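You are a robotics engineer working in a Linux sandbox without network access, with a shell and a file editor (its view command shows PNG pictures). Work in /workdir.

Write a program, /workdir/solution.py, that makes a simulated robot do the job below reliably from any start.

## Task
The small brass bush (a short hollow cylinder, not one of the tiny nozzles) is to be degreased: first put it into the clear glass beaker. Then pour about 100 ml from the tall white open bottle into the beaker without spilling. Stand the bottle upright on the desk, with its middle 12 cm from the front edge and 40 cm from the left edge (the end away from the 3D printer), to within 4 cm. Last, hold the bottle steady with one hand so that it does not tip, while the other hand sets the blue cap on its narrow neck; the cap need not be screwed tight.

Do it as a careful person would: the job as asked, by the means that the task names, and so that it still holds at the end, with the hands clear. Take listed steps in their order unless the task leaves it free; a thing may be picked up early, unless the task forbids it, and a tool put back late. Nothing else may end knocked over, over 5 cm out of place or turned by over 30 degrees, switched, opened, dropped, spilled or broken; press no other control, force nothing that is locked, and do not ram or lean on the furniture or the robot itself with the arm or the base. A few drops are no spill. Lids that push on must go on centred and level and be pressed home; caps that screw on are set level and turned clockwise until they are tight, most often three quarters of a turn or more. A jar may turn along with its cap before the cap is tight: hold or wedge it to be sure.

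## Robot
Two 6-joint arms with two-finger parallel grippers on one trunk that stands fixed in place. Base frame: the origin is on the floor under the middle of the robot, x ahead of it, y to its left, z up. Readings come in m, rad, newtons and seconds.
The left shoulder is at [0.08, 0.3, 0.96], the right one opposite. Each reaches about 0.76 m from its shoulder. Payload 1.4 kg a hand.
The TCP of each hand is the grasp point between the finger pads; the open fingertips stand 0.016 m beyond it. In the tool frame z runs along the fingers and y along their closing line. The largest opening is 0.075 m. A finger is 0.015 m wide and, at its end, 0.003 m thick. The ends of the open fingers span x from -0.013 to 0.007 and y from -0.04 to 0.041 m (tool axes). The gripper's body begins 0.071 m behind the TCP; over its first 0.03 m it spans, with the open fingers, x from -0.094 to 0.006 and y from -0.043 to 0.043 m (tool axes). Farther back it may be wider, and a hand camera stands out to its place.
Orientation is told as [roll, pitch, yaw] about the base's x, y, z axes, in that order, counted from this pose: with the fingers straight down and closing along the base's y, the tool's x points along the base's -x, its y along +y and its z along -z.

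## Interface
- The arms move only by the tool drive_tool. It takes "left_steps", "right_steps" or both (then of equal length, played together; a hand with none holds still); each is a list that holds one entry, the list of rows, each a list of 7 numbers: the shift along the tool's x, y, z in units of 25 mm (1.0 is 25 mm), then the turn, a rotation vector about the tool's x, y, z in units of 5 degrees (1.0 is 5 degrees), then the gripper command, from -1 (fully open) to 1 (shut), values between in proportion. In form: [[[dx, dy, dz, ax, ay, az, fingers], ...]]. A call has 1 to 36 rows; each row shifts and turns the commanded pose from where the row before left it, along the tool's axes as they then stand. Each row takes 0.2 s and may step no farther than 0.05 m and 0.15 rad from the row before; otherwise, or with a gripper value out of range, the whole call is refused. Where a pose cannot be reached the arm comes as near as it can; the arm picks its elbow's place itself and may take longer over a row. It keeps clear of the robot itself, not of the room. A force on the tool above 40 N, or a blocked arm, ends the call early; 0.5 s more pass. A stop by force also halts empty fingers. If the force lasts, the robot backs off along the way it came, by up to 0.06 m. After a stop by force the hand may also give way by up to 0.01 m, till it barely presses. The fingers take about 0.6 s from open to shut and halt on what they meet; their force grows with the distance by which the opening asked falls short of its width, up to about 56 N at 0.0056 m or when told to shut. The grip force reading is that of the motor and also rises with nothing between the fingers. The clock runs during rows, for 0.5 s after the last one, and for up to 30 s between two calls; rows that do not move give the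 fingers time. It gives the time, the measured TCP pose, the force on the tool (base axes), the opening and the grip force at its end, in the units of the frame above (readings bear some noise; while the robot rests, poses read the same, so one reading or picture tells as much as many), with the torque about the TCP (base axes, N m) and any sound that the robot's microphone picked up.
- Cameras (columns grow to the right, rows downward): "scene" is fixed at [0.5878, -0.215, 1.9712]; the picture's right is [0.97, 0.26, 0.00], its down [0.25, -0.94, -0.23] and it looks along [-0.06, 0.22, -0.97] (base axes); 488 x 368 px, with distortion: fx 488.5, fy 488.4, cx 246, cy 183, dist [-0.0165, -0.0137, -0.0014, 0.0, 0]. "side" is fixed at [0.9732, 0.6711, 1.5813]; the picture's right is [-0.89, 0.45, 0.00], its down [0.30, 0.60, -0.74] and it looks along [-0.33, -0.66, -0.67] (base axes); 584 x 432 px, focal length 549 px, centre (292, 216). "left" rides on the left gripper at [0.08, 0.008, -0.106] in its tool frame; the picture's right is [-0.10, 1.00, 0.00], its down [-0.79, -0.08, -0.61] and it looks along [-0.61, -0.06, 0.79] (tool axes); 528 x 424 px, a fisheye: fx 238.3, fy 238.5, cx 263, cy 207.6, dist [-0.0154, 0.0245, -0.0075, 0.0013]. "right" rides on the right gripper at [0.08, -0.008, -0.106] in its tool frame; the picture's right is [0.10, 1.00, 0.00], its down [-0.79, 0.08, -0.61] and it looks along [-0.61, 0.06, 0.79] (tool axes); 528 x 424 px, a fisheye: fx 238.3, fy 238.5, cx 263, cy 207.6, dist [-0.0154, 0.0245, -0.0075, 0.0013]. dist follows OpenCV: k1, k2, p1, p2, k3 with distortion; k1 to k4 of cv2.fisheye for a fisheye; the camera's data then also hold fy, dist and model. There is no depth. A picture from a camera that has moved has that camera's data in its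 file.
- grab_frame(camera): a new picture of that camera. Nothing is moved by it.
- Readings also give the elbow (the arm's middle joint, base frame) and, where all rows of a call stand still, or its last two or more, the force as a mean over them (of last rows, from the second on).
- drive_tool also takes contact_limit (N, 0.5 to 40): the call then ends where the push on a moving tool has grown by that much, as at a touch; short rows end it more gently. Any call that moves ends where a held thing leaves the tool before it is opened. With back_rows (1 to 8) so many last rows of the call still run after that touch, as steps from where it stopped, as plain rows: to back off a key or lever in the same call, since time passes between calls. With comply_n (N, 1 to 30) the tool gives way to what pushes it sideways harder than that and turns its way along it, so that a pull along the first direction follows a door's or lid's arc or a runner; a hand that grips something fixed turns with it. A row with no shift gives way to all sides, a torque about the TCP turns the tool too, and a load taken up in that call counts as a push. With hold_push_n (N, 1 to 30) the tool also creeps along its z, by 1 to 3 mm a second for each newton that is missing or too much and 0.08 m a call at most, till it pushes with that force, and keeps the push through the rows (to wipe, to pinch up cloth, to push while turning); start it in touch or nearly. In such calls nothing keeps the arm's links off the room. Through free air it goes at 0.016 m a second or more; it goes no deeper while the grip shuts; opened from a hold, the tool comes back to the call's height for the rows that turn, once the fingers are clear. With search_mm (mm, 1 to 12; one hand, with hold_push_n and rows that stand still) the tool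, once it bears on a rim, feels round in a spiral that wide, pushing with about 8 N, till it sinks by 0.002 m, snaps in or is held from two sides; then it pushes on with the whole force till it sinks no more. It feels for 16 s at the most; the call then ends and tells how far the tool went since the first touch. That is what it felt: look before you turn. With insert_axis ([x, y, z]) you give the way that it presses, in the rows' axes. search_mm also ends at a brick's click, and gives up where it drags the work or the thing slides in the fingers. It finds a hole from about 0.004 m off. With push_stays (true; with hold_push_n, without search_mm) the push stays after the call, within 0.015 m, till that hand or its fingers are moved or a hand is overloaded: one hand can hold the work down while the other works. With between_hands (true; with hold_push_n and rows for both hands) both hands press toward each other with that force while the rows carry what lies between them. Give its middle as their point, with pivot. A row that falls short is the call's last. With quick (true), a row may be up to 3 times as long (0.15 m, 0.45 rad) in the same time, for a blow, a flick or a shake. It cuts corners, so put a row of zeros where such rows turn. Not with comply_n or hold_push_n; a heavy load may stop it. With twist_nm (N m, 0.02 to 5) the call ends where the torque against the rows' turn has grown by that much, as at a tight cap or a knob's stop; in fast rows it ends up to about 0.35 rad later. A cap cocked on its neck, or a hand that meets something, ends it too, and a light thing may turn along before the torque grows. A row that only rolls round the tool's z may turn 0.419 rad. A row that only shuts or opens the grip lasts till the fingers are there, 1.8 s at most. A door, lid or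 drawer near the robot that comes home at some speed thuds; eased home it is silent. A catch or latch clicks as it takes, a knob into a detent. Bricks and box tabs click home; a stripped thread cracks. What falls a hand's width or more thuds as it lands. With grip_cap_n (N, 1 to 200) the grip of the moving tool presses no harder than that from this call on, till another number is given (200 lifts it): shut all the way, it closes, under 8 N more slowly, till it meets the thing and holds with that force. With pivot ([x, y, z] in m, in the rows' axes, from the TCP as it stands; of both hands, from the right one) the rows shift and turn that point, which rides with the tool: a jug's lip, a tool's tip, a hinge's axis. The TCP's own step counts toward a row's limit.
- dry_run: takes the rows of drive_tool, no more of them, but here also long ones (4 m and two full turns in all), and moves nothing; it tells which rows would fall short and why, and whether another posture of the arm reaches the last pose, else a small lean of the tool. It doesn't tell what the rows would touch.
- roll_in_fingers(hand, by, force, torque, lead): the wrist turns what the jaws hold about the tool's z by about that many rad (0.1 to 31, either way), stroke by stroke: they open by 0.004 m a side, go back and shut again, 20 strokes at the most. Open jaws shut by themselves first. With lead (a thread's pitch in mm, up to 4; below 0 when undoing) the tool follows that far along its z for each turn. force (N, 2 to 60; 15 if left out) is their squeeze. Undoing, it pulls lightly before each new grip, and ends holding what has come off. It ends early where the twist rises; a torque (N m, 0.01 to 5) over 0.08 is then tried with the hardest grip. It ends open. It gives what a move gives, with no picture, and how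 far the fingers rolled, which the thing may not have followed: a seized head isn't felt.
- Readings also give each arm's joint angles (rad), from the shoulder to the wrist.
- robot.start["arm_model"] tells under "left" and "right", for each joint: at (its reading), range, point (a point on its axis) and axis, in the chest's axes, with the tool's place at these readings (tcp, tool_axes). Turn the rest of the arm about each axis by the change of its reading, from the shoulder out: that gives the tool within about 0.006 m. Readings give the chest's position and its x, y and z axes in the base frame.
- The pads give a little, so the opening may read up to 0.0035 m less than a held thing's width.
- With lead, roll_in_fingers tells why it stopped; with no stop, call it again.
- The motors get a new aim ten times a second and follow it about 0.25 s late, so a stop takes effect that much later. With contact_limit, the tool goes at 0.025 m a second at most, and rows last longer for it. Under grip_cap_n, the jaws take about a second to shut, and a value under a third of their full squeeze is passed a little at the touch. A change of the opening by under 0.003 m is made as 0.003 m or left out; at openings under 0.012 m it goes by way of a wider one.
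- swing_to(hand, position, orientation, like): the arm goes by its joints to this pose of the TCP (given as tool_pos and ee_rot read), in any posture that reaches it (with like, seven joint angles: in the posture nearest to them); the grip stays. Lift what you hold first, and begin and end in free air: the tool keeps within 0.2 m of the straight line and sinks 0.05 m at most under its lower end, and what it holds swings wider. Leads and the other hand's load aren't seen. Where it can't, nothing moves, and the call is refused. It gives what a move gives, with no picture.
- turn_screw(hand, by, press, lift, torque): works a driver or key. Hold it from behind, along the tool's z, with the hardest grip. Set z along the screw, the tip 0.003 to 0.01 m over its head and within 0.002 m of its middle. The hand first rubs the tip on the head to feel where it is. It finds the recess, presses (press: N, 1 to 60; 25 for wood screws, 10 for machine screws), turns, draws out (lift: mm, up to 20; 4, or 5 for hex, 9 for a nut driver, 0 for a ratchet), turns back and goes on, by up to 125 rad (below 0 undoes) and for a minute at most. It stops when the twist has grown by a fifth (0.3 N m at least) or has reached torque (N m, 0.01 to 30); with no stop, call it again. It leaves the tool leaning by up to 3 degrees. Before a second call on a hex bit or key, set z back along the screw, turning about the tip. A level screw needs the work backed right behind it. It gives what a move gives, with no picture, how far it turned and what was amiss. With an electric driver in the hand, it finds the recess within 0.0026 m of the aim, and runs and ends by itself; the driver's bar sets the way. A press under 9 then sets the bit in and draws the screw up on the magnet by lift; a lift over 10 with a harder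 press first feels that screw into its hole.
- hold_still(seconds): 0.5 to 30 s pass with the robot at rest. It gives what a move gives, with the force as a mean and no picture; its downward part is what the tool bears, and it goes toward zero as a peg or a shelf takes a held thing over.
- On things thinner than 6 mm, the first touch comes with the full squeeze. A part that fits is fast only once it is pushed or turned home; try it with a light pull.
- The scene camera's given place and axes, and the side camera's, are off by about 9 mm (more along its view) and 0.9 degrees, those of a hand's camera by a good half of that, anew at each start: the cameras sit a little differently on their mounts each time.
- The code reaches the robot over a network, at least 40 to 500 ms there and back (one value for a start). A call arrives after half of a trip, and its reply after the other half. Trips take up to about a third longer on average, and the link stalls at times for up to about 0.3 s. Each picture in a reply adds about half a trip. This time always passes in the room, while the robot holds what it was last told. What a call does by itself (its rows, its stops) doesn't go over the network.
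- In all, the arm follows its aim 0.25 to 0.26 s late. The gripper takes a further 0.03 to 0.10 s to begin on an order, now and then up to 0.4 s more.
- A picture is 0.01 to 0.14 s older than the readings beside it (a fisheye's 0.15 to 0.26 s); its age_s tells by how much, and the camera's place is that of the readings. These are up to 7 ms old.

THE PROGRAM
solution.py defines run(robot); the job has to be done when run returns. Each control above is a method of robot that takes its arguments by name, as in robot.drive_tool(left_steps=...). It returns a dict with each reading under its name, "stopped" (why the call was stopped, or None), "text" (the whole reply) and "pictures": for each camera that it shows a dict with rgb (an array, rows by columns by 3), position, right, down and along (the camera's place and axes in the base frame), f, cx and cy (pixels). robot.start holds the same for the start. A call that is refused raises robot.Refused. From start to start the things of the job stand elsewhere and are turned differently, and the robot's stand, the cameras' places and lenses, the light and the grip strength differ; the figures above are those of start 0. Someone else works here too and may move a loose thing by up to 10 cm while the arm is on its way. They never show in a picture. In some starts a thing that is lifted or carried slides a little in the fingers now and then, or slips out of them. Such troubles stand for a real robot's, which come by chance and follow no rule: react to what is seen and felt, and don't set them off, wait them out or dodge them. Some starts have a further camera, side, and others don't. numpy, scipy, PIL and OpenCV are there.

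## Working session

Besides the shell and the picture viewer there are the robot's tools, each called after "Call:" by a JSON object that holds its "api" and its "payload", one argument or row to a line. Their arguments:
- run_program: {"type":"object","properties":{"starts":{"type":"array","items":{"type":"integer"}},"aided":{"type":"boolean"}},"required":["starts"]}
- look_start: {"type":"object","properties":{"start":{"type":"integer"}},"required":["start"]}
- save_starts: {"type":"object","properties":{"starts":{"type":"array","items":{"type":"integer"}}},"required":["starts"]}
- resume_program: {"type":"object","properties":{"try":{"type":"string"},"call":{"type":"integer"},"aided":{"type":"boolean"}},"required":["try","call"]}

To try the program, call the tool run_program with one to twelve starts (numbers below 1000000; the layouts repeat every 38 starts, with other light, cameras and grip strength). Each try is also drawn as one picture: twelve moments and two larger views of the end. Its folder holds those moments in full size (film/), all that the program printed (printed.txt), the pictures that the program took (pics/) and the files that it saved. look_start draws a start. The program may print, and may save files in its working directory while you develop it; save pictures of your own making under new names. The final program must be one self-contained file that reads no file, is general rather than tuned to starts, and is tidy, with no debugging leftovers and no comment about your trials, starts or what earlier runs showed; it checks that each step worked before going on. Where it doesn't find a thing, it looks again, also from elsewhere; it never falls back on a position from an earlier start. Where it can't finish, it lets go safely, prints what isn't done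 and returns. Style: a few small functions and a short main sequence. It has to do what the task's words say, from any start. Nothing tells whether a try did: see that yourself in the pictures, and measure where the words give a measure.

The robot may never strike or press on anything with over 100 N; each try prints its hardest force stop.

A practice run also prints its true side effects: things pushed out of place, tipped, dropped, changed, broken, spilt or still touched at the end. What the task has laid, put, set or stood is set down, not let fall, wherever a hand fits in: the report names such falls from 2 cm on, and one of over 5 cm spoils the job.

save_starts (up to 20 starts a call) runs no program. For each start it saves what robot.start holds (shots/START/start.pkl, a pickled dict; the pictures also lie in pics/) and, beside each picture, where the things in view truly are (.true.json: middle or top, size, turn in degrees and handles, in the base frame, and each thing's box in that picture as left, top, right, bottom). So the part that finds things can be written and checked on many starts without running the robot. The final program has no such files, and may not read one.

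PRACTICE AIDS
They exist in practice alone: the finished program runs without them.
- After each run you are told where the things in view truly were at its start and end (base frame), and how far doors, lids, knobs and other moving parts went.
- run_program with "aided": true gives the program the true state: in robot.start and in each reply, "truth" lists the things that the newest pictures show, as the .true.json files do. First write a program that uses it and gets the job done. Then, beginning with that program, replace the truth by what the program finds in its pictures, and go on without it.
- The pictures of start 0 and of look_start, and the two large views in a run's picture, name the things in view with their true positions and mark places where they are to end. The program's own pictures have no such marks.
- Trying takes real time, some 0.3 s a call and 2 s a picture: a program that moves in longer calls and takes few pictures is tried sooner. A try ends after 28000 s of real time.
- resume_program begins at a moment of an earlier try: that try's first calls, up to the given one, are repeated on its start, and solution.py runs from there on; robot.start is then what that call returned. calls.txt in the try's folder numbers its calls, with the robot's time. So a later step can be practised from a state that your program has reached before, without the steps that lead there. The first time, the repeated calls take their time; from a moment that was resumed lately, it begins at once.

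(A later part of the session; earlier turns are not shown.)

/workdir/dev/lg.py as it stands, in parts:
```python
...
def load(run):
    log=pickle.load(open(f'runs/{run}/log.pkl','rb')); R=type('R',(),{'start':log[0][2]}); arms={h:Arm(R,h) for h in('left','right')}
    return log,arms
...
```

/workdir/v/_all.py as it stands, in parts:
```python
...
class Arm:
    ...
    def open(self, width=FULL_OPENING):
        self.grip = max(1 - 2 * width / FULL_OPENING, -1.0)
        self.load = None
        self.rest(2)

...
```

```bash
cd /workdir && cat dev/src/50_bottle.py dev/src/60_cap.py dev/x4.py dev/rec.py dev/mk.sh dev/sh.sh
```

```text
# ---------------------------------------------------------------- pouring

GOAL = np.array([0.12, -0.40, 0.0])         # from the desk's front left corner
NECK = BOTTLE.profile[-1][0]
POUR_ANGLES = radians([30, 45, 60, 75, 90, 105])
BEAKER_BORE, BEAKER_FLOOR = 0.0335, 0.004
WANTED_ML = 100
STEEPEST = 108              # degrees of tipping at which the bottle has run empty


def side_grasps(scene, arm, tilt, height, depth):
    """Ways to a grasp round the bottle's body, from its foot; and what speaks against each."""
    spot, yaw = scene.spots[BOTTLE], radians(np.arange(-90, 91, 10))
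    stops = shift([(-0.09, 0, 0.025), (-0.055, 0, 0.003), (depth, 0, 0)])
    ways = shift(height * Z) @ turn(Z, yaw + arm.azimuth(spot))[:, None] @ stops @ pointing(0, radians(tilt))
    space = scene.space(arm, [BOTTLE], [post(*spot[:2], NECK - 0.005, BOTTLE.height, DESK_HEIGHT)])
    return ways, risk(space.margins(shift(spot) @ ways, Hand())) + 0.01 * abs(yaw)


def tipped(mouth, spin, angle):
    """The bottle's pose when it is tipped by angle along the x of a pose over the beaker's rim."""
    back = np.interp(angle, radians([0, 45, 75]), (0.075, 0.016, 0.012))
    above = np.interp(angle, radians([0, 45, 60, 80]), (0.09, 0.066, 0.052, 0.034))
    lip = shift(np.stack([-back, 0 * back, above], -1))
    return mouth @ lip @ turn(Y, angle) @ shift([-NECK, 0, -BOTTLE.height]) @ turn(Z, spin)


def plan_pour(scene, arm, hold):
    """What speaks against the best way to pour; its mouth, from the beaker's foot, and its spin."""
    spot = scene.spots[BEAKER]
    heading, twist, lift, short = grid(radians(np.arange(-120, 121, 10)), radians(np.arange(-90, 91, 10)),
                                       (0, 0.012), (0, 0.012))
    offset = np.outer(BEAKER.height + lift, Z) + np.outer(short, unit((arm.base - spot) * [1, 1, 0]))
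    mouth, spin = shift(offset) @ turn(Z, heading + arm.azimuth(spot)), twist - np.arctan2(*inv(hold)[1::-1, 2])
    ways = shift(spot) @ tipped(mouth[:, None], spin[:, None], POUR_ANGLES) @ inv(hold)
    stream = post(*spot[:2], 0.012, BEAKER.height + 0.03, DESK_HEIGHT)
    faults = risk(scene.space(arm, [BOTTLE], [stream]).margins(ways, Hand(2 * BOTTLE.radius)))
    usable = faults < np.inf
    faults[usable] += risk(scene.space(arm, [BOTTLE, BEAKER]).margins(ways[usable], Hand(2 * BOTTLE.radius, BOTTLE, hold)))
    faults += 3 * lift + 15 * short + 0.1 * (heading * arm.side > 0)
    best = faults.argmin()
    DBG('  plan_pour', faults[best].round(2), np.degrees([heading[best], twist[best]]).round(), lift[best], short[best])
    return faults[best], mouth[best], spin[best]


def plan_stand(scene, arm, hold):
    """What speaks against the best way to stand the bottle at its goal, and the way: above, down, away."""
    spin, x, y = grid(radians(np.arange(0, 360, 10)), (0, -0.012, 0.012), (0, -0.012, 0.012))
    down = shift(scene.corner + GOAL + np.outer(x, X) + np.outer(y, Y)) @ turn(Z, spin) @ inv(hold)
    away = 0.02 * Z - 0.085 * unit(down[:, :3, 2] * [1, 1, 0])
    ways = np.stack([shift(0.04 * Z) @ down, down, shift(away) @ down], 1)
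    space = scene.space(arm, [BOTTLE, CAP])
    faults = (risk(space.margins(ways[:, :2], Hand(FULL_OPENING, BOTTLE, hold))) + risk(space.margins(ways[:, 2:], Hand()))
              + 5 * np.hypot(x, y) + 0.01 * abs(arm.joints_for(down)[:, 4]))
    return faults.min(), ways[faults.argmin()]


def plan_bottle(scene):
    """The arm and the grasp of the bottle that also serve for pouring and for standing it."""
    spot, options = scene.spots[BOTTLE], []
    for arm in sorted(scene.arms, key=lambda arm: norm(spot - arm.base)):
        for tilt, height in ((75, 0.085), (65, 0.085), (85, 0.1), (55, 0.085)):
            ways, faults = side_grasps(scene, arm, tilt, height, 0.004)
            way = ways[faults.argmin()]
            if faults.min() < 1 and not any(option[0] < 0.2 for option in options):
                later = plan_pour(scene, arm, inv(way[-1]))[0] + plan_stand(scene, arm, inv(way[-1]))[0]
                options.append((faults.min() + later + 0.1 * (norm(spot - arm.base) > norm(spot - scene.partner(arm).base)), arm, way))
                DBG('  plan_bottle', arm.name, tilt, options[-1][0].round(2))
    fault, arm, way = min(options, key=lambda option: option[0], default=(np.inf, None, None))
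    if fault == np.inf:
        raise Trouble('the bottle cannot be poured from where things stand')
    return arm, FULL_OPENING, way


def plan_watch(scene, arm, bottles):
    """A pose from which the free hand's camera sees the beaker's inside and the bottle at its poses."""
    spot, pourer = scene.spots[BEAKER], scene.partner(arm)
    around, away, height, yaw, tilt = grid(radians(np.arange(0, 360, 15)), (0.17, 0.21, 0.25, 0.3, 0.36), (0.13, 0.17, 0.21),
                                           radians([-45, -30, 30, 45]), radians([10, 25, 40, 55]))
    eyes = spot + place(turn(Z, around) @ shift(np.outer(away, -X))) + np.outer(height, Z)
    poses = shift(eyes) @ pointing(around + yaw, tilt) @ shift(-place(arm.mount))
    keep = arm.room(poses) > 0.008
    poses, eyes, around, away, height = (a[keep] for a in (poses, eyes, around, away, height))
    view = [view for view in scene.views if view.arm is arm and view.opening > 0.07][-1]
    shown = [sample(view.free, view.pixels(carry(inv(poses @ arm.mount), points))).mean(-1)
             for points in (spot + thing_points(BEAKER) * [1.2, 1.2, 0.7], carry(bottles[3], thing_points(BOTTLE)))]
    space = scene.space(arm, other=(pourer.joints_for(bottles @ inv(pourer.hold)), pourer.hand))
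    sight = np.linspace(eyes, spot + 0.02 * Z, 12, axis=1)[:, :-2]
    hidden = np.min([tree.query(sight)[0] - radius for radius, tree in space.trees.items()], (0, 2)) < 0.03
    across = np.cos(around - np.arctan2(*bottles[3, 1::-1, 2]))
    faults = 5 * (1 - shown[0]) + 1 - shown[1] + hidden + away + abs(height / away - 0.7) / 5 + 0.5 * (across - 0.1) ** 2
    best = np.argsort(faults)[:300]
    faults = faults[best] + 3 * risk(space.margins(poses[best, None], Hand()) - 0.005)
    i = best[faults.argmin()]; DBG('  plan_watch', faults.min().round(2), 'around', np.degrees(around[i]).round(), away[i], height[i], 'shown', shown[0][i].round(2), shown[1][i].round(2), hidden[i], across[i].round(2))
    if faults.min() == np.inf:
        raise Trouble('there is no place to watch the beaker from')
    return poses[best[faults.argmin()]]


class Gauge:
    """Reads the beaker's filling from how high its far wall has changed, for a camera that stays put."""

    def __init__(self, view, foot):
        self.heights = np.arange(BEAKER_FLOOR - 0.015, 0.075, 0.00025)
        far = np.arctan2(*(foot - place(view.camera))[1::-1]) + radians(np.linspace(-60, 60, 49))
        ring = place(turn(Z, far) @ shift(BEAKER_BORE * X))
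        self.wall = view.project(foot + ring + self.heights[:, None, None] * Z)
        self.surround = view.project(foot + thing_points(BEAKER) * np.linspace(1.5, 3, 8)[:, None, None] * [1, 1, 0.2])
        self.empty = view.logs

    def changes(self, view):
        change = cv2.GaussianBlur(view.logs - self.empty, (0, 0), 0.8)
        exposure = np.median(sample(change, self.surround), axis=(0, 1))
        return norm(sample(change, self.wall) - exposure, axis=-1)

    def read(self, view):
        """Millilitres in the beaker."""
        wet = np.clip(np.quantile(self.changes(view), 0.3, axis=1) / 0.11 - 1, -1, 1)
        level = self.heights[np.cumsum(wet).argmax()] - BEAKER_FLOOR
        return max(level, 0) * np.pi * BEAKER_BORE ** 2 * 1e6


def check_hold(arm):
    """Measures how the load sits in the hand, since it may have slid."""
    view, expected = arm.look(), arm.pose @ arm.hold
    if arm.load is CAP:         # its top mirrors the dark hand
        view = view.without(carry(expected, thing_points(CAP)[1::2]), 4)
    pose, _, share = measure([view], arm.load, expected, 0.003, 0.05, spans=(12, 8, 5, 3, 2))
    DBG('    hold', (1e3 * place(inv(arm.pose) @ pose - arm.hold)).round(1), np.degrees(rotation_vector(inv(arm.pose) @ pose @ inv(arm.hold))).round(1), round(share, 2))
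    if share > 0.3:
        arm.hold = inv(arm.pose) @ pose


def fill(arm, watcher, gauge, tool):
    """Tips the bottle little by little until the beaker holds the wanted amount, and tips it back."""
    angle, poured = 55, 0.0
    for _ in range(3):
        rate, then = 0.0, arm.time
        while poured + 0.9 * rate < WANTED_ML - 1 and angle < STEEPEST:
            angle += np.clip((WANTED_ML + 8 - poured - 2 * rate) / 24, 0, 1.5) if poured > 3 else 2.5
            arm.follow(arm.joints_for(tool(angle)), 0.5)
            before, poured = poured, gauge.read(watcher.look(0))
            rate, then = max(poured - before, 0) / (arm.time - then), arm.time
            if angle > 76: DBG('  pour %.1f true %.1f ml %.1f rate %.1f t %.1f' % (angle, np.degrees(np.arccos((arm.pose @ arm.hold)[2, 2])), poured, rate, then), (1e3 * place(arm.pose @ arm.hold @ shift([0, 0, .155]) - tool(angle) @ arm.hold @ shift([0, 0, .155]))).round(1))
        arm.reach(tool([angle - 6, angle - 12]), 1.0)
        poured = gauge.read(watcher.look(5))
        DBG('  poured', poured)
        if poured > 0.9 * WANTED_ML or angle >= STEEPEST:
            break
        angle -= 2
    arm.reach(tool(np.arange(angle - 20, 0, -8)), 0.6)
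    return poured


def pour(scene, arm):
    watcher = scene.partner(arm)
    watcher.open()
    check_hold(arm)
    for _ in range(4):
        spot = scene.spots[BEAKER].copy()
        fault, mouth, spin = plan_pour(scene, arm, arm.hold)
        if fault == np.inf:
            raise Trouble('the bottle cannot be brought over the beaker')
        scene.travel(watcher, plan_watch(scene, watcher, shift(spot) @ tipped(mouth, spin, POUR_ANGLES)))
        if not scene.watch(watcher, BEAKER):
            scene.seek(BEAKER)
        elif norm(scene.spots[BEAKER] - spot) < 0.015:
            break
    else:
        raise Trouble('the beaker is not found')
    foot = scene.spots[BEAKER]

    def tool(angle):
        return shift(foot) @ tipped(mouth, spin, radians(angle)) @ inv(arm.hold)

    scene.travel(arm, tool(30), 0.6)
    arm.reach(tool(np.arange(35, 56, 5)), 0.5)
    check_hold(arm)
    arm.settle(tool(55), 0.003, 3)
    view = watcher.look()
    found = scene.find(view, BEAKER, foot)
    DBG('  beaker', *scene.last, found and (1e3 * (found[0] - foot)).round(1))
    poured = fill(arm, watcher, Gauge(view, found[0] if found else foot), tool)
    arm.reach(shift(0.02 * Z) @ tool(0), 0.6)
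    print(f'poured about {poured:.0f} ml')


def hold_aside(scene, arm):
    """Takes the upright bottle out of the other arm's way."""
    spin, x, y, z = grid(radians(np.arange(0, 360, 15)), (0.32, 0.38, 0.44, 0.5), (0.2, 0.26, 0.32, 0.38), (0.04, 0.08, 0.12))
    poses = shift(np.c_[x, y * arm.side, z + DESK_HEIGHT]) @ turn(Z, spin) @ inv(arm.hold)
    faults = (risk(scene.space(arm).margins(poses[:, None], arm.hand) - 0.005) + 0.2 * z - 0.5 * y
              + 0.05 * abs(arm.joints_for(poses)[:, 4]))
    i = faults.argmin(); DBG('  aside', faults[i], x[i], y[i], z[i], np.degrees(arm.joints_for(poses[i])).round())
    scene.travel(arm, poses[faults.argmin()], 0.6)


def stand_bottle(scene, arm):
    corner = find_corner(scene.views)
    DBG('  corner', scene.corner.round(3), corner)
    if corner is not None and norm(corner - scene.corner) < 0.03:
        scene.corner = corner
    fault, (above, down, away) = plan_stand(scene, arm, arm.hold)
    if fault == np.inf:
        raise Trouble("the bottle's goal is out of reach")
    scene.travel(arm, above, 0.6)
    foot = on_desk(place(down @ arm.hold))
    check_hold(arm)
    heading = rotation_vector(down @ arm.hold)[2]
    down = shift(foot) @ turn(Z, heading) @ inv(arm.hold)
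    arm.glide(shift(0.01 * Z) @ down, 0.015)
    arm.settle(shift(0.008 * Z) @ down, 0.002, 2)
    DBG('  above', (1e3 * place(arm.pose - down)).round(1))
    arm.glide(shift(-0.004 * Z) @ down, speed=0.3)
    DBG('  down', (1e3 * place(arm.pose - down)).round(1))
    scene.spots[BOTTLE] = on_desk(place(arm.pose @ arm.hold))
    arm.open()
    DBG('  opened', (1e3 * place(arm.pose - down)).round(1))
    arm.glide(away, 0.02)


# ---------------------------------------------------------------- the cap

SEAT_DEPTH = 0.009          # how far the cap sinks over the neck


def on_neck(gap):
    return shift(np.multiply.outer(BOTTLE.height + np.asarray(gap), Z))


def plan_cap(scene, arm):
    """A grasp of the cap with which the hand also reaches the bottle's neck at its goal."""
    spot, goal = scene.spots[CAP], scene.corner + GOAL
    ways, faults = pinches(arm, CAP, spot, 0.055, (0, 15, 25, 35, 42, 48, 52, 55), (0,))
    heading = np.arctan2(-ways[:, -1, 0, 1], ways[:, -1, 1, 1])
    at_neck = shift(goal) @ on_neck(0.02) @ turn(Z, arm.azimuth(goal) - heading) @ ways[:, -1]
    faults += risk(scene.space(arm, [CAP]).margins(shift(spot) @ ways, Hand(0.055))) + risk(arm.room(at_neck) - 0.012)
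    way = ways[faults.argmin()]; DBG('  plan_cap', faults.min().round(2), np.degrees([heading[faults.argmin()] - arm.azimuth(spot), np.arccos(-way[-1][2, 2])]).round())
    if faults.min() == np.inf:
        raise Trouble('the cap is out of reach')
    return arm, 0.055, ways[faults.argmin()]


def plan_seat(scene, arm, other=None):
    """What speaks against the best way to bring the cap onto the neck, and the cap's spin in it."""
    spins = turn(Z, radians(np.arange(0, 360, 6)))
    ways = shift(scene.spots[BOTTLE]) @ on_neck([0.025, -SEAT_DEPTH]) @ spins[:, None] @ inv(arm.hold)
    faults = risk(scene.space(arm, [BOTTLE], other=other).margins(ways, Hand(0.042, CAP, arm.hold)))
    faults += 0.02 * abs(arm.joints_for(ways[:, 0])[:, 4])
    return faults.min(), spins[faults.argmin()]


def plan_steady(scene, arm):
    """A grasp of the standing bottle that leaves the other hand room at the neck."""
    options = []
    for tilt, height in ((75, 0.078), (80, 0.087), (85, 0.096), (90, 0.104)):
        for way, fault in zip(*side_grasps(scene, arm, tilt, height, -0.005)):
            if fault < 0.5:
                holding = arm.joints_for(shift(scene.spots[BOTTLE]) @ way[-1]), Hand(2 * BOTTLE.radius)
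                options.append((fault + plan_seat(scene, scene.partner(arm), holding)[0], way))
    fault, way = min(options, key=lambda option: option[0], default=(np.inf, None))
    if fault == np.inf:
        raise Trouble('the two hands have no room at the bottle')
    DBG('  plan_steady', round(fault, 2), np.degrees([np.arctan2(way[-1][1, 2], way[-1][0, 2]), np.arccos(-way[-1][2, 2])]).round())
    return arm, FULL_OPENING, way


def sight_neck(arm, bottle):
    """The bottle's pose, as the hand that brings the cap sees it."""
    view = arm.look().without(carry(arm.pose @ arm.hold, thing_points(CAP)), 2)
    pose, _, share = measure([view], BOTTLE, bottle, 0.005, 0.01, spans=(10, 6, 3, 2))
    DBG('  neck', (1e3 * place(pose - bottle)).round(1), round(share, 2), 'cap off', (1e3 * (place(arm.pose @ arm.hold) - place(pose @ on_neck(0)))).round(1))
    return pose


def set_cap(scene, arm):
    holder, way, foot = close_in(scene, BOTTLE, lambda: plan_steady(scene, scene.partner(arm)))
    holder.squeeze(25)
    spin = plan_seat(scene, arm)[1]
    bottle = shift(scene.spots[BOTTLE])
    scene.travel(arm, bottle @ on_neck(0.03) @ spin @ inv(arm.hold))
    check_hold(arm)
    for gap in (0.014, 0.005):
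        bottle = sight_neck(arm, bottle)
        arm.settle(bottle @ on_neck(gap) @ spin @ inv(arm.hold), 0.001, 4)
    bottle = sight_neck(arm, bottle)
    arm.press(8, 6)
    bottle = sight_neck(arm, bottle)
    arm.open(0.042)
    arm.look()
    arm.glide(shift(0.04 * Z) @ arm.pose)
    arm.look()
    holder.open()
    holder.glide(way[0], 0.02)
    scene.park(arm)
    scene.park(holder)


def run(robot):
    scene = Scene([Arm(robot, 'left'), Arm(robot, 'right')])
    try:
        survey(scene)
        DBG(scene.corner, [len(a.tips) for a in scene.arms])
        drop_bush(scene)
        arm = pick_up(scene, BOTTLE, lambda: plan_bottle(scene), 40)
        pour(scene, arm)
        scene.park(scene.partner(arm))
        hold_aside(scene, arm)
        capper = pick_up(scene, CAP, lambda: plan_cap(scene, scene.partner(arm)), 22)
        scene.park(capper)
        stand_bottle(scene, arm)
        set_cap(scene, capper)
    except Trouble as t:
        print('TROUBLE', t); DBG('TROUBLE', t)
    except Exception:
        import traceback; DBG(traceback.format_exc()); print('CRASH')


# ======== DEV recorder
import pickle as _pk, traceback as _tb
np.set_printoptions(formatter={'float':lambda x:'%.4g'%x}, linewidth=200)
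_dbg=open('dbg.txt','w')
def DBG(*a,**k): print(*a,**k,file=_dbg,flush=True)
class _Rec:
    def __init__(s, robot):
        s._r = robot; s.seen = {}; s.start = robot.start; s.Refused = robot.Refused; s.log = [('start', {}, robot.start)]
    def truth(s,r,cam):
        T={t['name']:t for t in r['truth']}; N={BUSH:'brass bush',BEAKER:'lab beaker',BOTTLE:'alcohol bottle',CAP:'alcohol bottle cap'}
        for th,n in N.items():
            if n not in T: continue
            c=np.array(T[n]['centre']); held=[a for a in SCENE.arms if a.load is th]
            if not held and th in s.seen and norm(c-s.seen[th])>.008: DBG('  TRUE MOVE',th.name,(1e3*(c-s.seen[th])).round(),c,T[n].get('tilt'))
            s.seen[th]=c
            if held: s.seen.pop(th)
            if held and held[0].name==cam and th is not BUSH: DBG('    true',th.name,'est-true',(1e3*(place(held[0].pose@held[0].hold@shift(Z*th.height/2))-c)).round(1),'tilt',T[n].get('tilt'),*(['cap-neck',(1e3*(c-T[N[BOTTLE]]['centre'])-[0,0,85.5]).round(1),T[N[BOTTLE]].get('tilt')] if th is CAP and N[BOTTLE] in T and c[2]>.89 else []))
    def __getattr__(s, n):
        def call(**kw):
            r = getattr(s._r, n)(**kw); s.log.append((n, kw, r))
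            if n=='grab_frame' and 'SCENE' in globals():
                r['state']=dict(errors=[a.errors.copy() for a in SCENE.arms],spots={t.name:p.copy() for t,p in SCENE.spots.items()},hold=[a.hold for a in SCENE.arms])
                if 'truth' in r: s.truth(r,kw['camera'])
                DBG('  pic %d (call %d) %s'%(sum(l[0]==n for l in s.log)-1,len(s.log)-1,kw['camera']))
            if r.get('stopped'): print('  [call %d %s stopped: %s]' % (len(s.log) - 1, n, r['stopped'])); DBG('  [call %d stopped: %s]' % (len(s.log) - 1, r['stopped']))
            return r
        return call
_init=Scene.__init__
def _i(s,arms):
    global SCENE; SCENE=s; _init(s,arms)
Scene.__init__=_i
_run = run
def run(robot):
    global REC
    REC = _Rec(robot)
    try: _run(REC)
    finally: _pk.dump(REC.log, open('log.pkl', 'wb'))
#!/bin/sh
cd /workdir; cat dev/src/*.py ${1:+dev/$1.py} dev/rec.py > solution.py; python3 -m py_compile solution.py
#!/bin/sh
# dev/sh.sh RUN [from-pattern] : condensed dbg
awk -v p="${2:-.}" '$0~p{f=1} f' /workdir/runs/$1/dbg.txt | grep -v -e '^    gauge' -e 'plan_pour' | sed -e 's/^  pic \([0-9]*\) (call \([0-9]*\)) \(.\).*/#\1\3@\2/' -e 's/  */ /g' -e 's/stopped: stopped in row/STOP/' -e 's/the force on the tool passed its limit at//' -e 's/(the readings are.*//' | awk '/^#/{printf "%s ",$0; next}{print}' | cut -c1-170
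```

```bash
cd /workdir && cat dev/lg.py dev/capv.py; cat > /tmp/p.py <<'E'
import pickle,sys
for r in ['016_start1','016_start3','016_start6','016_start9','016_start11','016_start14','016_start26']:
    L=pickle.load(open(f'/workdir/runs/{r}/log.pkl','rb'))
    for i,(n,kw,rep) in enumerate(L):
        if 'search_mm' in kw:
            print(r,i,rep['stopped']); print('   ',rep['text'][:700].replace('\n',' | '))
E
python3 /tmp/p.py
```

```text
# python3 dev/lg.py RUN calls a b  |  pics i,j,k [zoom]
from off import *
def load(run):
    log=pickle.load(open(f'runs/{run}/log.pkl','rb')); R=type('R',(),{'start':log[0][2]}); arms={h:Arm(R,h) for h in('left','right')}
    return log,arms
def views(run,idx=None):
    log,arms=load(run); out=[]; last=log[0][2]; i=0
    for n,k,r in log:
        if n=='grab_frame':
            h=k['camera']
            if h in arms and (idx is None or i in idx):
                import copy; a=copy.copy(arms[h]); st=r['state']; a.errors=st['errors'][h=='right']; a.note(last)
                v=View(a,r['pictures'][h],last[h+'_grip_width']); v.state=st; v.i=i; v.last=last
                o=copy.copy(arms['left' if h=='right' else 'right']); o.errors=st['errors'][h!='right']; o.note(last); v.other=o; out.append(v)
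            i+=1
        elif 'left_tool_pos' in r: last=r
    return out
if __name__=='__main__':
    run=sys.argv[1]
    if sys.argv[2]=='calls':
        log,arms=load(run); E=None
        for i,(n,k,r) in enumerate(log):
            if 'state' in r: E=r['state']['errors']
            if int(sys.argv[3])<=i<=int(sys.argv[4]) and n=='drive_tool':
                h='left' if 'left_steps' in k else 'right'; a=arms[h]; a.note(r); a.errors=E[h=='right']; rows=np.array(k[h+'_steps'][0])
                print(i,h[0],'t%.1f'%r['time'],'n%d'%len(rows),'d',rows[:,:3].sum(0)*25,'p',place(a.pose)*1e3,'q',np.degrees(a.joints).round().astype(int),'f',np.array(r[h+'_ft_force']).round().astype(int),'w%.1f'%(a.opening*1e3),'STOP' if r['stopped'] else '')
    else:
        idx=[int(x) for x in sys.argv[3].split(',')]; z=float(sys.argv[4]) if len(sys.argv)>4 else 1; ims=[]
        for v in views(run,idx):
            by={t.name:t for t in NAMES}; it=[(by[n],shift(p)) for n,p in v.state['spots'].items()]
            im=cv2.resize(draw(v,it,mask=False),None,fx=z/2,fy=z/2,interpolation=cv2.INTER_AREA); cv2.putText(im,str(v.i),(4,16),0,.6,(0,255,255),2); ims.append(im)
        c=min(len(ims),int(1600//ims[0].shape[1])); ims+=[0*ims[0]]*(-len(ims)%c)
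        cv2.imwrite('v/a.png',np.vstack([np.hstack(ims[i:i+c]) for i in range(0,len(ims),c)]))
from lg import *
def crop(v,items,c,z=3,w=130,h=150):
    im=gam(cv2.resize(cv2.getRectSubPix(v.rgb,(w,h),[float(c[0]),float(c[1])]),None,fx=z,fy=z,interpolation=cv2.INTER_CUBIC),.7)
    for th,pose in items:
        for u in silhouette(v,th,pose,8)[1]: cv2.circle(im,np.round((u-c+[w/2,h/2])*z-.5).astype(int).tolist(),0,(0,0,255))
    im=im[::-1,::-1].copy(); cv2.putText(im,str(v.i),(4,16),0,.6,(0,255,255),2); return im
if __name__=='__main__':
  ims=[]
  for a in sys.argv[1:]:
    run,idx=a.split(':')
    for v in views(run,[int(x) for x in idx.split(',')]):
        hold=v.state['hold'][v.arm.name=='right']; it=[(CAP,v.arm.pose@hold)] if hold is not None else []
        if 'bottle' in v.state['spots']: it.append((BOTTLE,shift(v.state['spots']['bottle'])))
        ims.append(crop(v,it,v.project(carry(v.arm.pose,np.array([[.015,0,.015]])))[0],z=2,w=160,h=170))
  ims+=[0*ims[0]]*(-len(ims)%5)
  cv2.imwrite('v/a.png',np.vstack([np.hstack(ims[i:i+5]) for i in range(0,len(ims),5)]))
016_start1 251 None
    time: 398.8 | left_tool_pos: [0.4731, -0.0983, 0.9362] | left_ee_rot: [0.276, -0.855, -1.602] | left_ft_force: [-4.3, 2.9, 8.4] | left_mean force: [2.82, -2.5, 7.67] | left_moment: [0.08, 0.14, 0.01] | left_grip_width: 0.0321 | left_grip_force: 18.9 | left_joint angles: [0.688, 0.644, 0.0, 1.351, 0.34, 1.15, -0.606] | left_elbow: [0.1979, 0.1869, 1.1709] | right_tool_pos: [0.4621, -0.0929, 0.8502] | right_ee_rot: [-0.569, -1.408, 1.895] | right_ft_force: [-1.1, -0.4, 1.9] | right_mean force: [-0.92, -0.89, 1.55] | right_moment: [0.25, -0.03, 0.08] | right_grip_width: 0.0642 | right_grip_force: 24.8 | right_joint angles: [0.15, 0.665, 0.0, 2.264, -1.018, 0.422, -0.4] | right_elbow: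 [0.2409, -0.2732, 1.1679] | left joints allow a 
016_start3 237 None
    time: 399.7 | left_tool_pos: [0.512, -0.1126, 0.9323] | left_ee_rot: [0.026, -1.011, -0.778] | left_ft_force: [0.5, 2.2, 7.3] | left_mean force: [2.63, -0.36, 7.05] | left_moment: [0.11, 0.58, -0.01] | left_grip_width: 0.0319 | left_grip_force: 18.3 | left_joint angles: [0.74, 0.693, 0.0, 1.384, 0.056, 1.564, -0.021] | left_elbow: [0.199, 0.1728, 1.1629] | left hand out of reach, approached as far as the arm can: row 5 (row 5: the arm would meet the robot's body; short by 0.0 m and 0.0 rad) | right_tool_pos: [0.5333, -0.1077, 0.8055] | right_ee_rot: [0.049, -1.227, 0.515] | right_ft_force: [-1.9, -1.7, -0.1] | right_mean force: [-1.42, -1.34, 1.0] | right_moment: [0.15, -0.79, 0.0] | right_grip_width: 0.0657 | right_grip_for
016_start6 235 None
    time: 330.6 | left_tool_pos: [0.5674, -0.1138, 0.9271] | left_ee_rot: [-0.215, -1.077, -0.208] | left_ft_force: [2.7, 1.6, 4.9] | left_mean force: [4.96, -1.09, 5.08] | left_moment: [-0.16, 0.32, -0.06] | left_grip_width: 0.0321 | left_grip_force: 21.4 | left_joint angles: [0.731, 0.857, 0.0, 1.173, 0.04, 1.819, 0.248] | left_elbow: [0.2229, 0.1539, 1.1332] | right_tool_pos: [0.5632, -0.1052, 0.8398] | right_ee_rot: [0.262, -1.412, 0.276] | right_ft_force: [-3.5, -2.0, 1.4] | right_mean force: [-2.61, -1.12, 1.44] | right_moment: [0.14, -0.56, -0.08] | right_grip_width: 0.0654 | right_grip_force: 22.7 | right_joint angles: [0.295, 0.777, 0.0, 2.164, -1.211, 1.326, 0.003] | right_elbow: [0.2561, -0.2401, 1.148] | left joints allo
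016_start9 346 stopped in row 5 (left hand): the arm was blocked (hand on the other arm); the commanded pose is now the measured one
    time: 482.4 | left_tool_pos: [0.5902, -0.0906, 0.9211] | left_ee_rot: [0.335, -1.105, -1.049] | left_ft_force: [1.9, -1.6, 0.2] | left_mean force: [5.88, 0.4, 7.47] | left_moment: [-0.07, -0.07, 0.05] | left_grip_width: 0.0319 | left_grip_force: 17.7 | left_joint angles: [0.637, 0.846, 0.0, 1.257, -0.094, 1.534, -0.182] | left_elbow: [0.2351, 0.17, 1.1351] | left hand out of reach, approached as far as the arm can: row 5 (row 5: the arm would meet the robot's body; short by 0.0 m and 0.0 rad) | right_tool_pos: [0.5822, -0.1011, 0.8278] | right_ee_rot: [-0.194, -1.435, 0.373] | right_ft_force: [0.2, 0.0, 0.5] | right_mean force: [-2.55, -1.47, 0.15] | right_moment: [0.01, -0.1, 0.05] | right_grip_width: 0.0658 | right_grip_fo
016_start11 257 stopped in row 5 (right hand): it sank and bears again, or is held from two sides; the commanded pose is now the measured one
    time: 410.9 | left_tool_pos: [0.2733, -0.1635, 0.8521] | left_ee_rot: [0.621, -1.464, -2.421] | left_ft_force: [-0.2, 0.5, -0.5] | left_mean force: [0.07, 0.4, -0.16] | left_moment: [0.09, -0.01, -0.04] | left_grip_width: 0.0658 | left_grip_force: 23.0 | left_joint angles: [0.89, 0.787, 0.0, 2.133, -1.21, 0.67, -0.171] | left_elbow: [0.19, 0.1391, 1.146] | right_tool_pos: [0.2681, -0.1646, 0.9064] | right_ee_rot: [0.084, -0.771, 1.239] | right_ft_force: [-0.7, 0.2, 0.0] | right_mean force: [0.53, -0.33, 6.51] | right_moment: [-0.05, 0.06, 0.07] | right_grip_width: 0.0318 | right_grip_force: 21.4 | right_joint angles: [0.26, -0.335, 0.0, 2.492, 0.564, 0.899, -0.864] | right_elbow: [-0.0039, -0.317, 1.2088] | right joints allow a 
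016_start14 254 None
    time: 386.3 | left_tool_pos: [0.4693, -0.1392, 0.9102] | left_ee_rot: [0.018, -0.937, -1.229] | left_ft_force: [-3.9, -0.8, 5.2] | left_mean force: [0.5, -1.66, 6.06] | left_moment: [-0.22, 0.08, 0.14] | left_grip_width: 0.0323 | left_grip_force: 19.8 | left_joint angles: [0.74, 0.75, 0.0, 1.307, 0.201, 1.199, -0.302] | left_elbow: [0.2079, 0.1651, 1.1529] | right_tool_pos: [0.469, -0.1539, 0.8294] | right_ee_rot: [-0.063, -1.31, 1.455] | right_ft_force: [-0.8, -0.2, 1.1] | right_mean force: [-1.02, 0.1, 1.1] | right_moment: [-0.01, 0.0, 0.01] | right_grip_width: 0.0643 | right_grip_force: 21.7 | right_joint angles: [-0.002, 0.649, 0.0, 2.042, -0.136, 0.314, -0.977] | right_elbow: [0.2391, -0.3001, 1.17] | left joints allow a tu
016_start26 232 None
    time: 418.2 | left_tool_pos: [0.3748, -0.0406, 0.9131] | left_ee_rot: [0.106, -0.388, -1.969] | left_ft_force: [-0.2, -1.6, 9.1] | left_mean force: [0.6, -1.45, 9.33] | left_moment: [0.12, 0.26, 0.08] | left_grip_width: 0.0327 | left_grip_force: 24.4 | left_joint angles: [0.796, 0.599, 0.0, 1.306, 0.979, 1.26, -1.112] | left_elbow: [0.1779, 0.1788, 1.178] | right_tool_pos: [0.3601, -0.0508, 0.8412] | right_ee_rot: [-0.381, -1.34, 1.78] | right_ft_force: [-0.5, -0.7, 1.3] | right_mean force: [-0.46, -0.55, 0.53] | right_moment: [-0.1, -0.08, 0.06] | right_grip_width: 0.0651 | right_grip_force: 21.2 | right_joint angles: [0.353, 0.51, 0.0, 2.592, -1.129, 0.571, -0.431] | right_elbow: [0.1989, -0.249, 1.191] | left joints allow a t
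```

```bash
cd /workdir && dev/sh.sh 016_start9 | head -120; cat runs/016_start9/printed.txt | head -40
```

```text
#0l@5 #1l@8 #2l@11 #3l@15 #4l@18 #5r@22 #6r@25 #7r@28 #8r@32 #9r@35 bottle 0.92 cap 1.0 brass bush 0.72 beaker 0.91 [0.456 0.298 0.75] [3, 3]
 plan_bush 0.62 left 0.03 yaw,tilt,roll [-30 56 20] z 0.0204
#10l@43  watch brass bush 1.0 0.75 [5.7 -3.8 0.7]
#11l@50  glance brass bush 1.0 0.75 [15.7 -5.5 0.3]
 plan_bush 0.75 left 0.04 yaw,tilt,roll [-30 58 -0] z 0.0246
#12l@59  watch brass bush 1.0 0.71 [15.8 -3.4 0.3]
#13l@66  glance brass bush 1.0 0.77 [3.1 -0.9 -2.3]
 at [1.1 -0.6 -0.3]
#14l@74  glance brass bush 0.91 0.72 [3.1 -0.5 -1.5]
 at [-5.1 2.2 -9.9]
 grasped 0.0
 MISSED
 plan_bush 0.57 left 0.04 yaw,tilt,roll [-30 56 0] z 0.0179
 TRUE MOVE beaker [-35 11 0] [0.534 0.1 0.797] 0
#15l@91  watch brass bush 1.0 0.87 [-6.6 -0.9 -1.7]
 find beaker 0.33 0.58 [0.053 -0.085 0]
#16l@98  glance brass bush 1.0 0.76 [-6.2 2.8 0.7]
 at [-0.4 0.2 0.2]
#17l@107  glance brass bush 1.0 0.69 [6.4 -0.6 -1.8]
 at [-9.8 3.8 -0.8]
 grasped 0.0
 MISSED
 plan_bush 1.43 left 0.03 yaw,tilt,roll [-20 60 20] z 0.0215
#18l@124  watch brass bush 1.0 0.67 [0.1 0.9 0.8]
#19l@130  glance brass bush 1.0 0.78 [-2.9 3.8 0.1]
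 at [3.5 0.2 6.5]
#20l@139  glance brass bush 1.0 0.74 [0.2 -1.7 -1.2]
 at [-0.3 -1 -0.6]
 grasped 0.015
 plan_drop -0.3 [0 30] 0.008 depth 0.015
#21l@150  find beaker 0.44 0.85 [-0.034 0.01 0]
 watch beaker 0.85 0.47 [-31.7 10.3 -3.6]
 MOVED beaker [-0.032 0.01 -0.004]
 plan_drop -0.35 [0 20] 0.004 depth 0.019
#22l@156  watch beaker 0.93 0.48 [-4.2 0.4 3.5]
#23l@162  glance beaker 0.92 0.46 [-1.7 0.3 1.3]
 at [-1 0.3 0.4]
#24l@173  bush_inside 0.088
 plan_bottle right 75 0.1
#25r@178  watch bottle 0.61 0.59 [6.3 6.8 -1.5]
#26r@184  glance bottle 0.59 0.67 [1.8 -1.3 0.3]
 at [0.5 0.1 -0.5]
#27r@193  glance bottle 0.61 0.8 [-2.5 1 -0.2]
 at [1.1 -0 -0.2]
 grasped 0.0644
 true bottle est-true [21 -4.3 1.6] tilt 4
#28r@202  hold [-0.1 -0.4 -0.3] [0 -2.4 -0.1] 0.35
 plan_watch 0.67 around 345.0 0.3 0.21 shown 1.0 1.0 False -0.69
#29l@206  watch beaker 0.84 0.76 [3.4 2.3 1.5]
 true bottle est-true [16.3 -2.6 4] tilt 56
#30r@213  hold [0.4 -0.3 -1.8] [-0.1 0 0.4] 0.46
#31l@217  beaker 0.84 0.73 [-0.3 0.3 1.4]
#32l@219 #33l@221 #34l@223 #35l@225 #36l@227 #37l@229 #38l@231 #39l@233 #40l@235  pour 77.5 true 77.5 ml 0.0 rate 0.0 t 320.9 [-0.6 1.2 1.5]
#41l@237  pour 80.0 true 80.0 ml 0.0 rate 0.0 t 322.0 [-0.4 -0.6 0.1]
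#42l@239  pour 82.5 true 82.3 ml 0.0 rate 0.0 t 323.1 [0 1.3 -2.5]
#43l@241  pour 85.0 true 85.0 ml 23.8 rate 19.8 t 324.3 [2 0.3 0.9]
#44l@243  pour 86.5 true 86.7 ml 48.5 rate 22.4 t 325.4 [0.1 -0.4 -2.6]
#45l@245  pour 87.1 true 87.3 ml 62.6 rate 12.8 t 326.5 [0.9 -0.3 0.7]
#46l@247  pour 87.9 true 88.0 ml 80.2 rate 16.0 t 327.6 [0.3 -0.9 -0.7]
#47l@249  pour 87.9 true 88.2 ml 89.0 rate 7.3 t 328.8 [-1 -0.3 -0]
#48l@251  pour 88.1 true 87.9 ml 94.3 rate 4.8 t 329.9 [1.2 1.3 3]
#49l@253  pour 88.3 true 88.2 ml 104.9 rate 9.6 t 331.0 [-0 0.8 1.2]
#50l@256  poured 109.29522302022569
 aside -0.15461199491924163 0.44 0.38 0.04 [-15 14 158 -62 -10 -4]
 plan_cap 0.11 [20 52]
#51l@270  watch cap 1.0 0.99 [-0.4 0.5 0.2]
#52l@272  glance cap 1.0 0.96 [-0 0.1 0.1]
 at [-1.2 0.3 -3.3]
#53l@281  glance cap 1.0 0.63 [-0 -2.4 0.4]
 at [0.5 -0.4 -1.2]
 grasped 0.0322
 corner [0.456 0.298 0.75] [0.47 0.302 0.75]
 true bottle est-true [16.1 -2.6 1.3] tilt 2
#54r@297  hold [-0.6 0.6 0.8] [0.1 -1.4 -0.3] 0.43
 above [-0.4 0.8 9.6]
 down [2.2 0.6 3]
 opened [1.9 0.6 2.9]
 plan_steady 0.44 [11 85]
#55r@310  watch bottle 0.49 0.67 [0.7 1.5 -0]
#56r@312  glance bottle 0.45 0.68 [0.6 0.1 -0.4]
 at [0.6 -0.3 -2.8]
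#57r@321  glance bottle 0.53 0.77 [-2 -1.3 -0.6]
 at [0.4 0.4 -1.3]
 true cap est-true [22.5 -2.8 -6.7] tilt 3 cap-neck [-1 -4 35.5] 0
#58l@331  hold [0.3 -0.5 0.4] [0.1 -0.5 -0.2] 0.25
 true cap est-true [27.6 -6.3 6] tilt 1 cap-neck [-7 0 19.5] 0
#59l@333  neck [3.3 -0.1 7.5] 0.38 cap off [-4.3 -3.7 18.5]
 true cap est-true [24.8 -4.4 6.9] tilt 0 cap-neck [-2 4 8.5] 0
#60l@339  neck [-2.6 0.3 -2] 0.35 cap off [1.3 1.8 10.4]
 true cap est-true [20.2 -3.6 5.9] tilt 1 cap-neck [1 2 -0.5] 0
#61l@345  neck [-2 2.4 -3.5] 0.37 cap off [2.1 -1.7 3.9]
 [call 346 STOP 5 (left hand): the arm was blocked (hand on the other arm); the commanded pose is now the measured one]
 press time: 482.4 | left_tool_pos: [0.5902, -0.0906, 0.9211] | left_ee_rot: [0.335, -1.105, -1.049] | left_ft_force: [1.9, -1.6, 0.2] | left_mean force: [5.88, 0.4, 7.47
 TRUE MOVE bottle [1 -8 1] [0.576 -0.101 0.829] 3
 true cap est-true [16.8 -2.1 5.6] tilt 17 cap-neck [8 2 10.5] 3
#62l@348  neck [-5.1 -5 0.7] 0.27 cap off [14.7 -3.3 15.3]
#63l@351  TRUE MOVE cap [-569 -284 -212] [0.576 -0.313 0.017] 90
#64l@354 
poured about 109 ml
  [call 346 drive_tool stopped: stopped in row 5 (left hand): the arm was blocked (hand on the other arm); the commanded pose is now the measured one]
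```

```bash
cd /workdir && ls runs/016_start9 runs/016_start9/film | head -40; cat > /tmp/p.py <<'E'
import pickle,sys
for r in ['016_start1','016_start3','016_start6','016_start9','016_start11','016_start14','016_start26']:
    L=pickle.load(open(f'/workdir/runs/{r}/log.pkl','rb'))
    for i,(n,kw,rep) in enumerate(L):
        if 'search_mm' in kw:
            print(r,i,rep['stopped'], 'dt', round(rep['time']-[l[2]['time'] for l in L[:i] if 'left_tool_pos' in l[2]][-1],1)); print('   ',[l for l in rep['text'].split('\n') if not l.startswith(('left_','right_','time','chest'))and 'joints allow' not in l][:3].__str__()[:500])
E
python3 /tmp/p.py; cd /workdir; PYTHONPATH=dev python3 dev/lg.py 016_start9 calls 36 145
```

```text
runs/016_start9:
calls.txt
dbg.txt
film
film.png
log.pkl
pics
printed.txt
solution.py

runs/016_start9/film:
00_0s.png
01_23s.png
02_47s.png
03_85s.png
04_106s.png
05_135s.png
06_180s.png
07_224s.png
08_280s.png
09_351s.png
10_435s.png
11_508s.png
016_start1 251 None dt 19.0
    ['the left tool went since the first touch: [0.0005, 0.002, -0.0003]']
016_start3 237 None dt 19.8
    ["left hand out of reach, approached as far as the arm can: row 5 (row 5: the arm would meet the robot's body; short by 0.0 m and 0.0 rad)", 'the left tool went since the first touch: [0.0022, 0.0026, 0.002]']
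016_start6 235 None dt 21.8
    ['the left tool went since the first touch: [0.0002, 0.0051, 0.0022]']
016_start9 346 stopped in row 5 (left hand): the arm was blocked (hand on the other arm); the commanded pose is now the measured one dt 20.1
    ["left hand out of reach, approached as far as the arm can: row 5 (row 5: the arm would meet the robot's body; short by 0.0 m and 0.0 rad)", 'the left tool went since the first touch: [0.0056, -0.004, 0.0195]', 'stops so far: 1']
016_start11 257 stopped in row 5 (right hand): it sank and bears again, or is held from two sides; the commanded pose is now the measured one dt 4.7
    ['the right tool went since the first touch: [-0.0018, 0.0026, -0.0091]', 'stopped in row 5 (right hand): it sank and bears again, or is held from two sides; the commanded pose is now the measured one']
016_start14 254 None dt 19.4
    ['the left tool went since the first touch: [-0.001, 0.0027, -0.0015]']
016_start26 232 None dt 19.4
    ['the left tool went since the first touch: [-0.0026, 0.0025, -0.0017]']Traceback (most recent call last):
  File "/workdir/dev/lg.py", line 2, in <module>
    from off import *
  File "/workdir/dev/off.py", line 5, in <module>
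    open('v/_all.py','w').write(_src); exec(compile(_src,'v/_all.py','exec'))
                                       ~~~~^^^^^^^^^^^^^^^^^^^^^^^^^^^^^^^^^^
  File "v/_all.py", line 11, in <module>
    import cv2
ModuleNotFoundError: No module named 'cv2'
```

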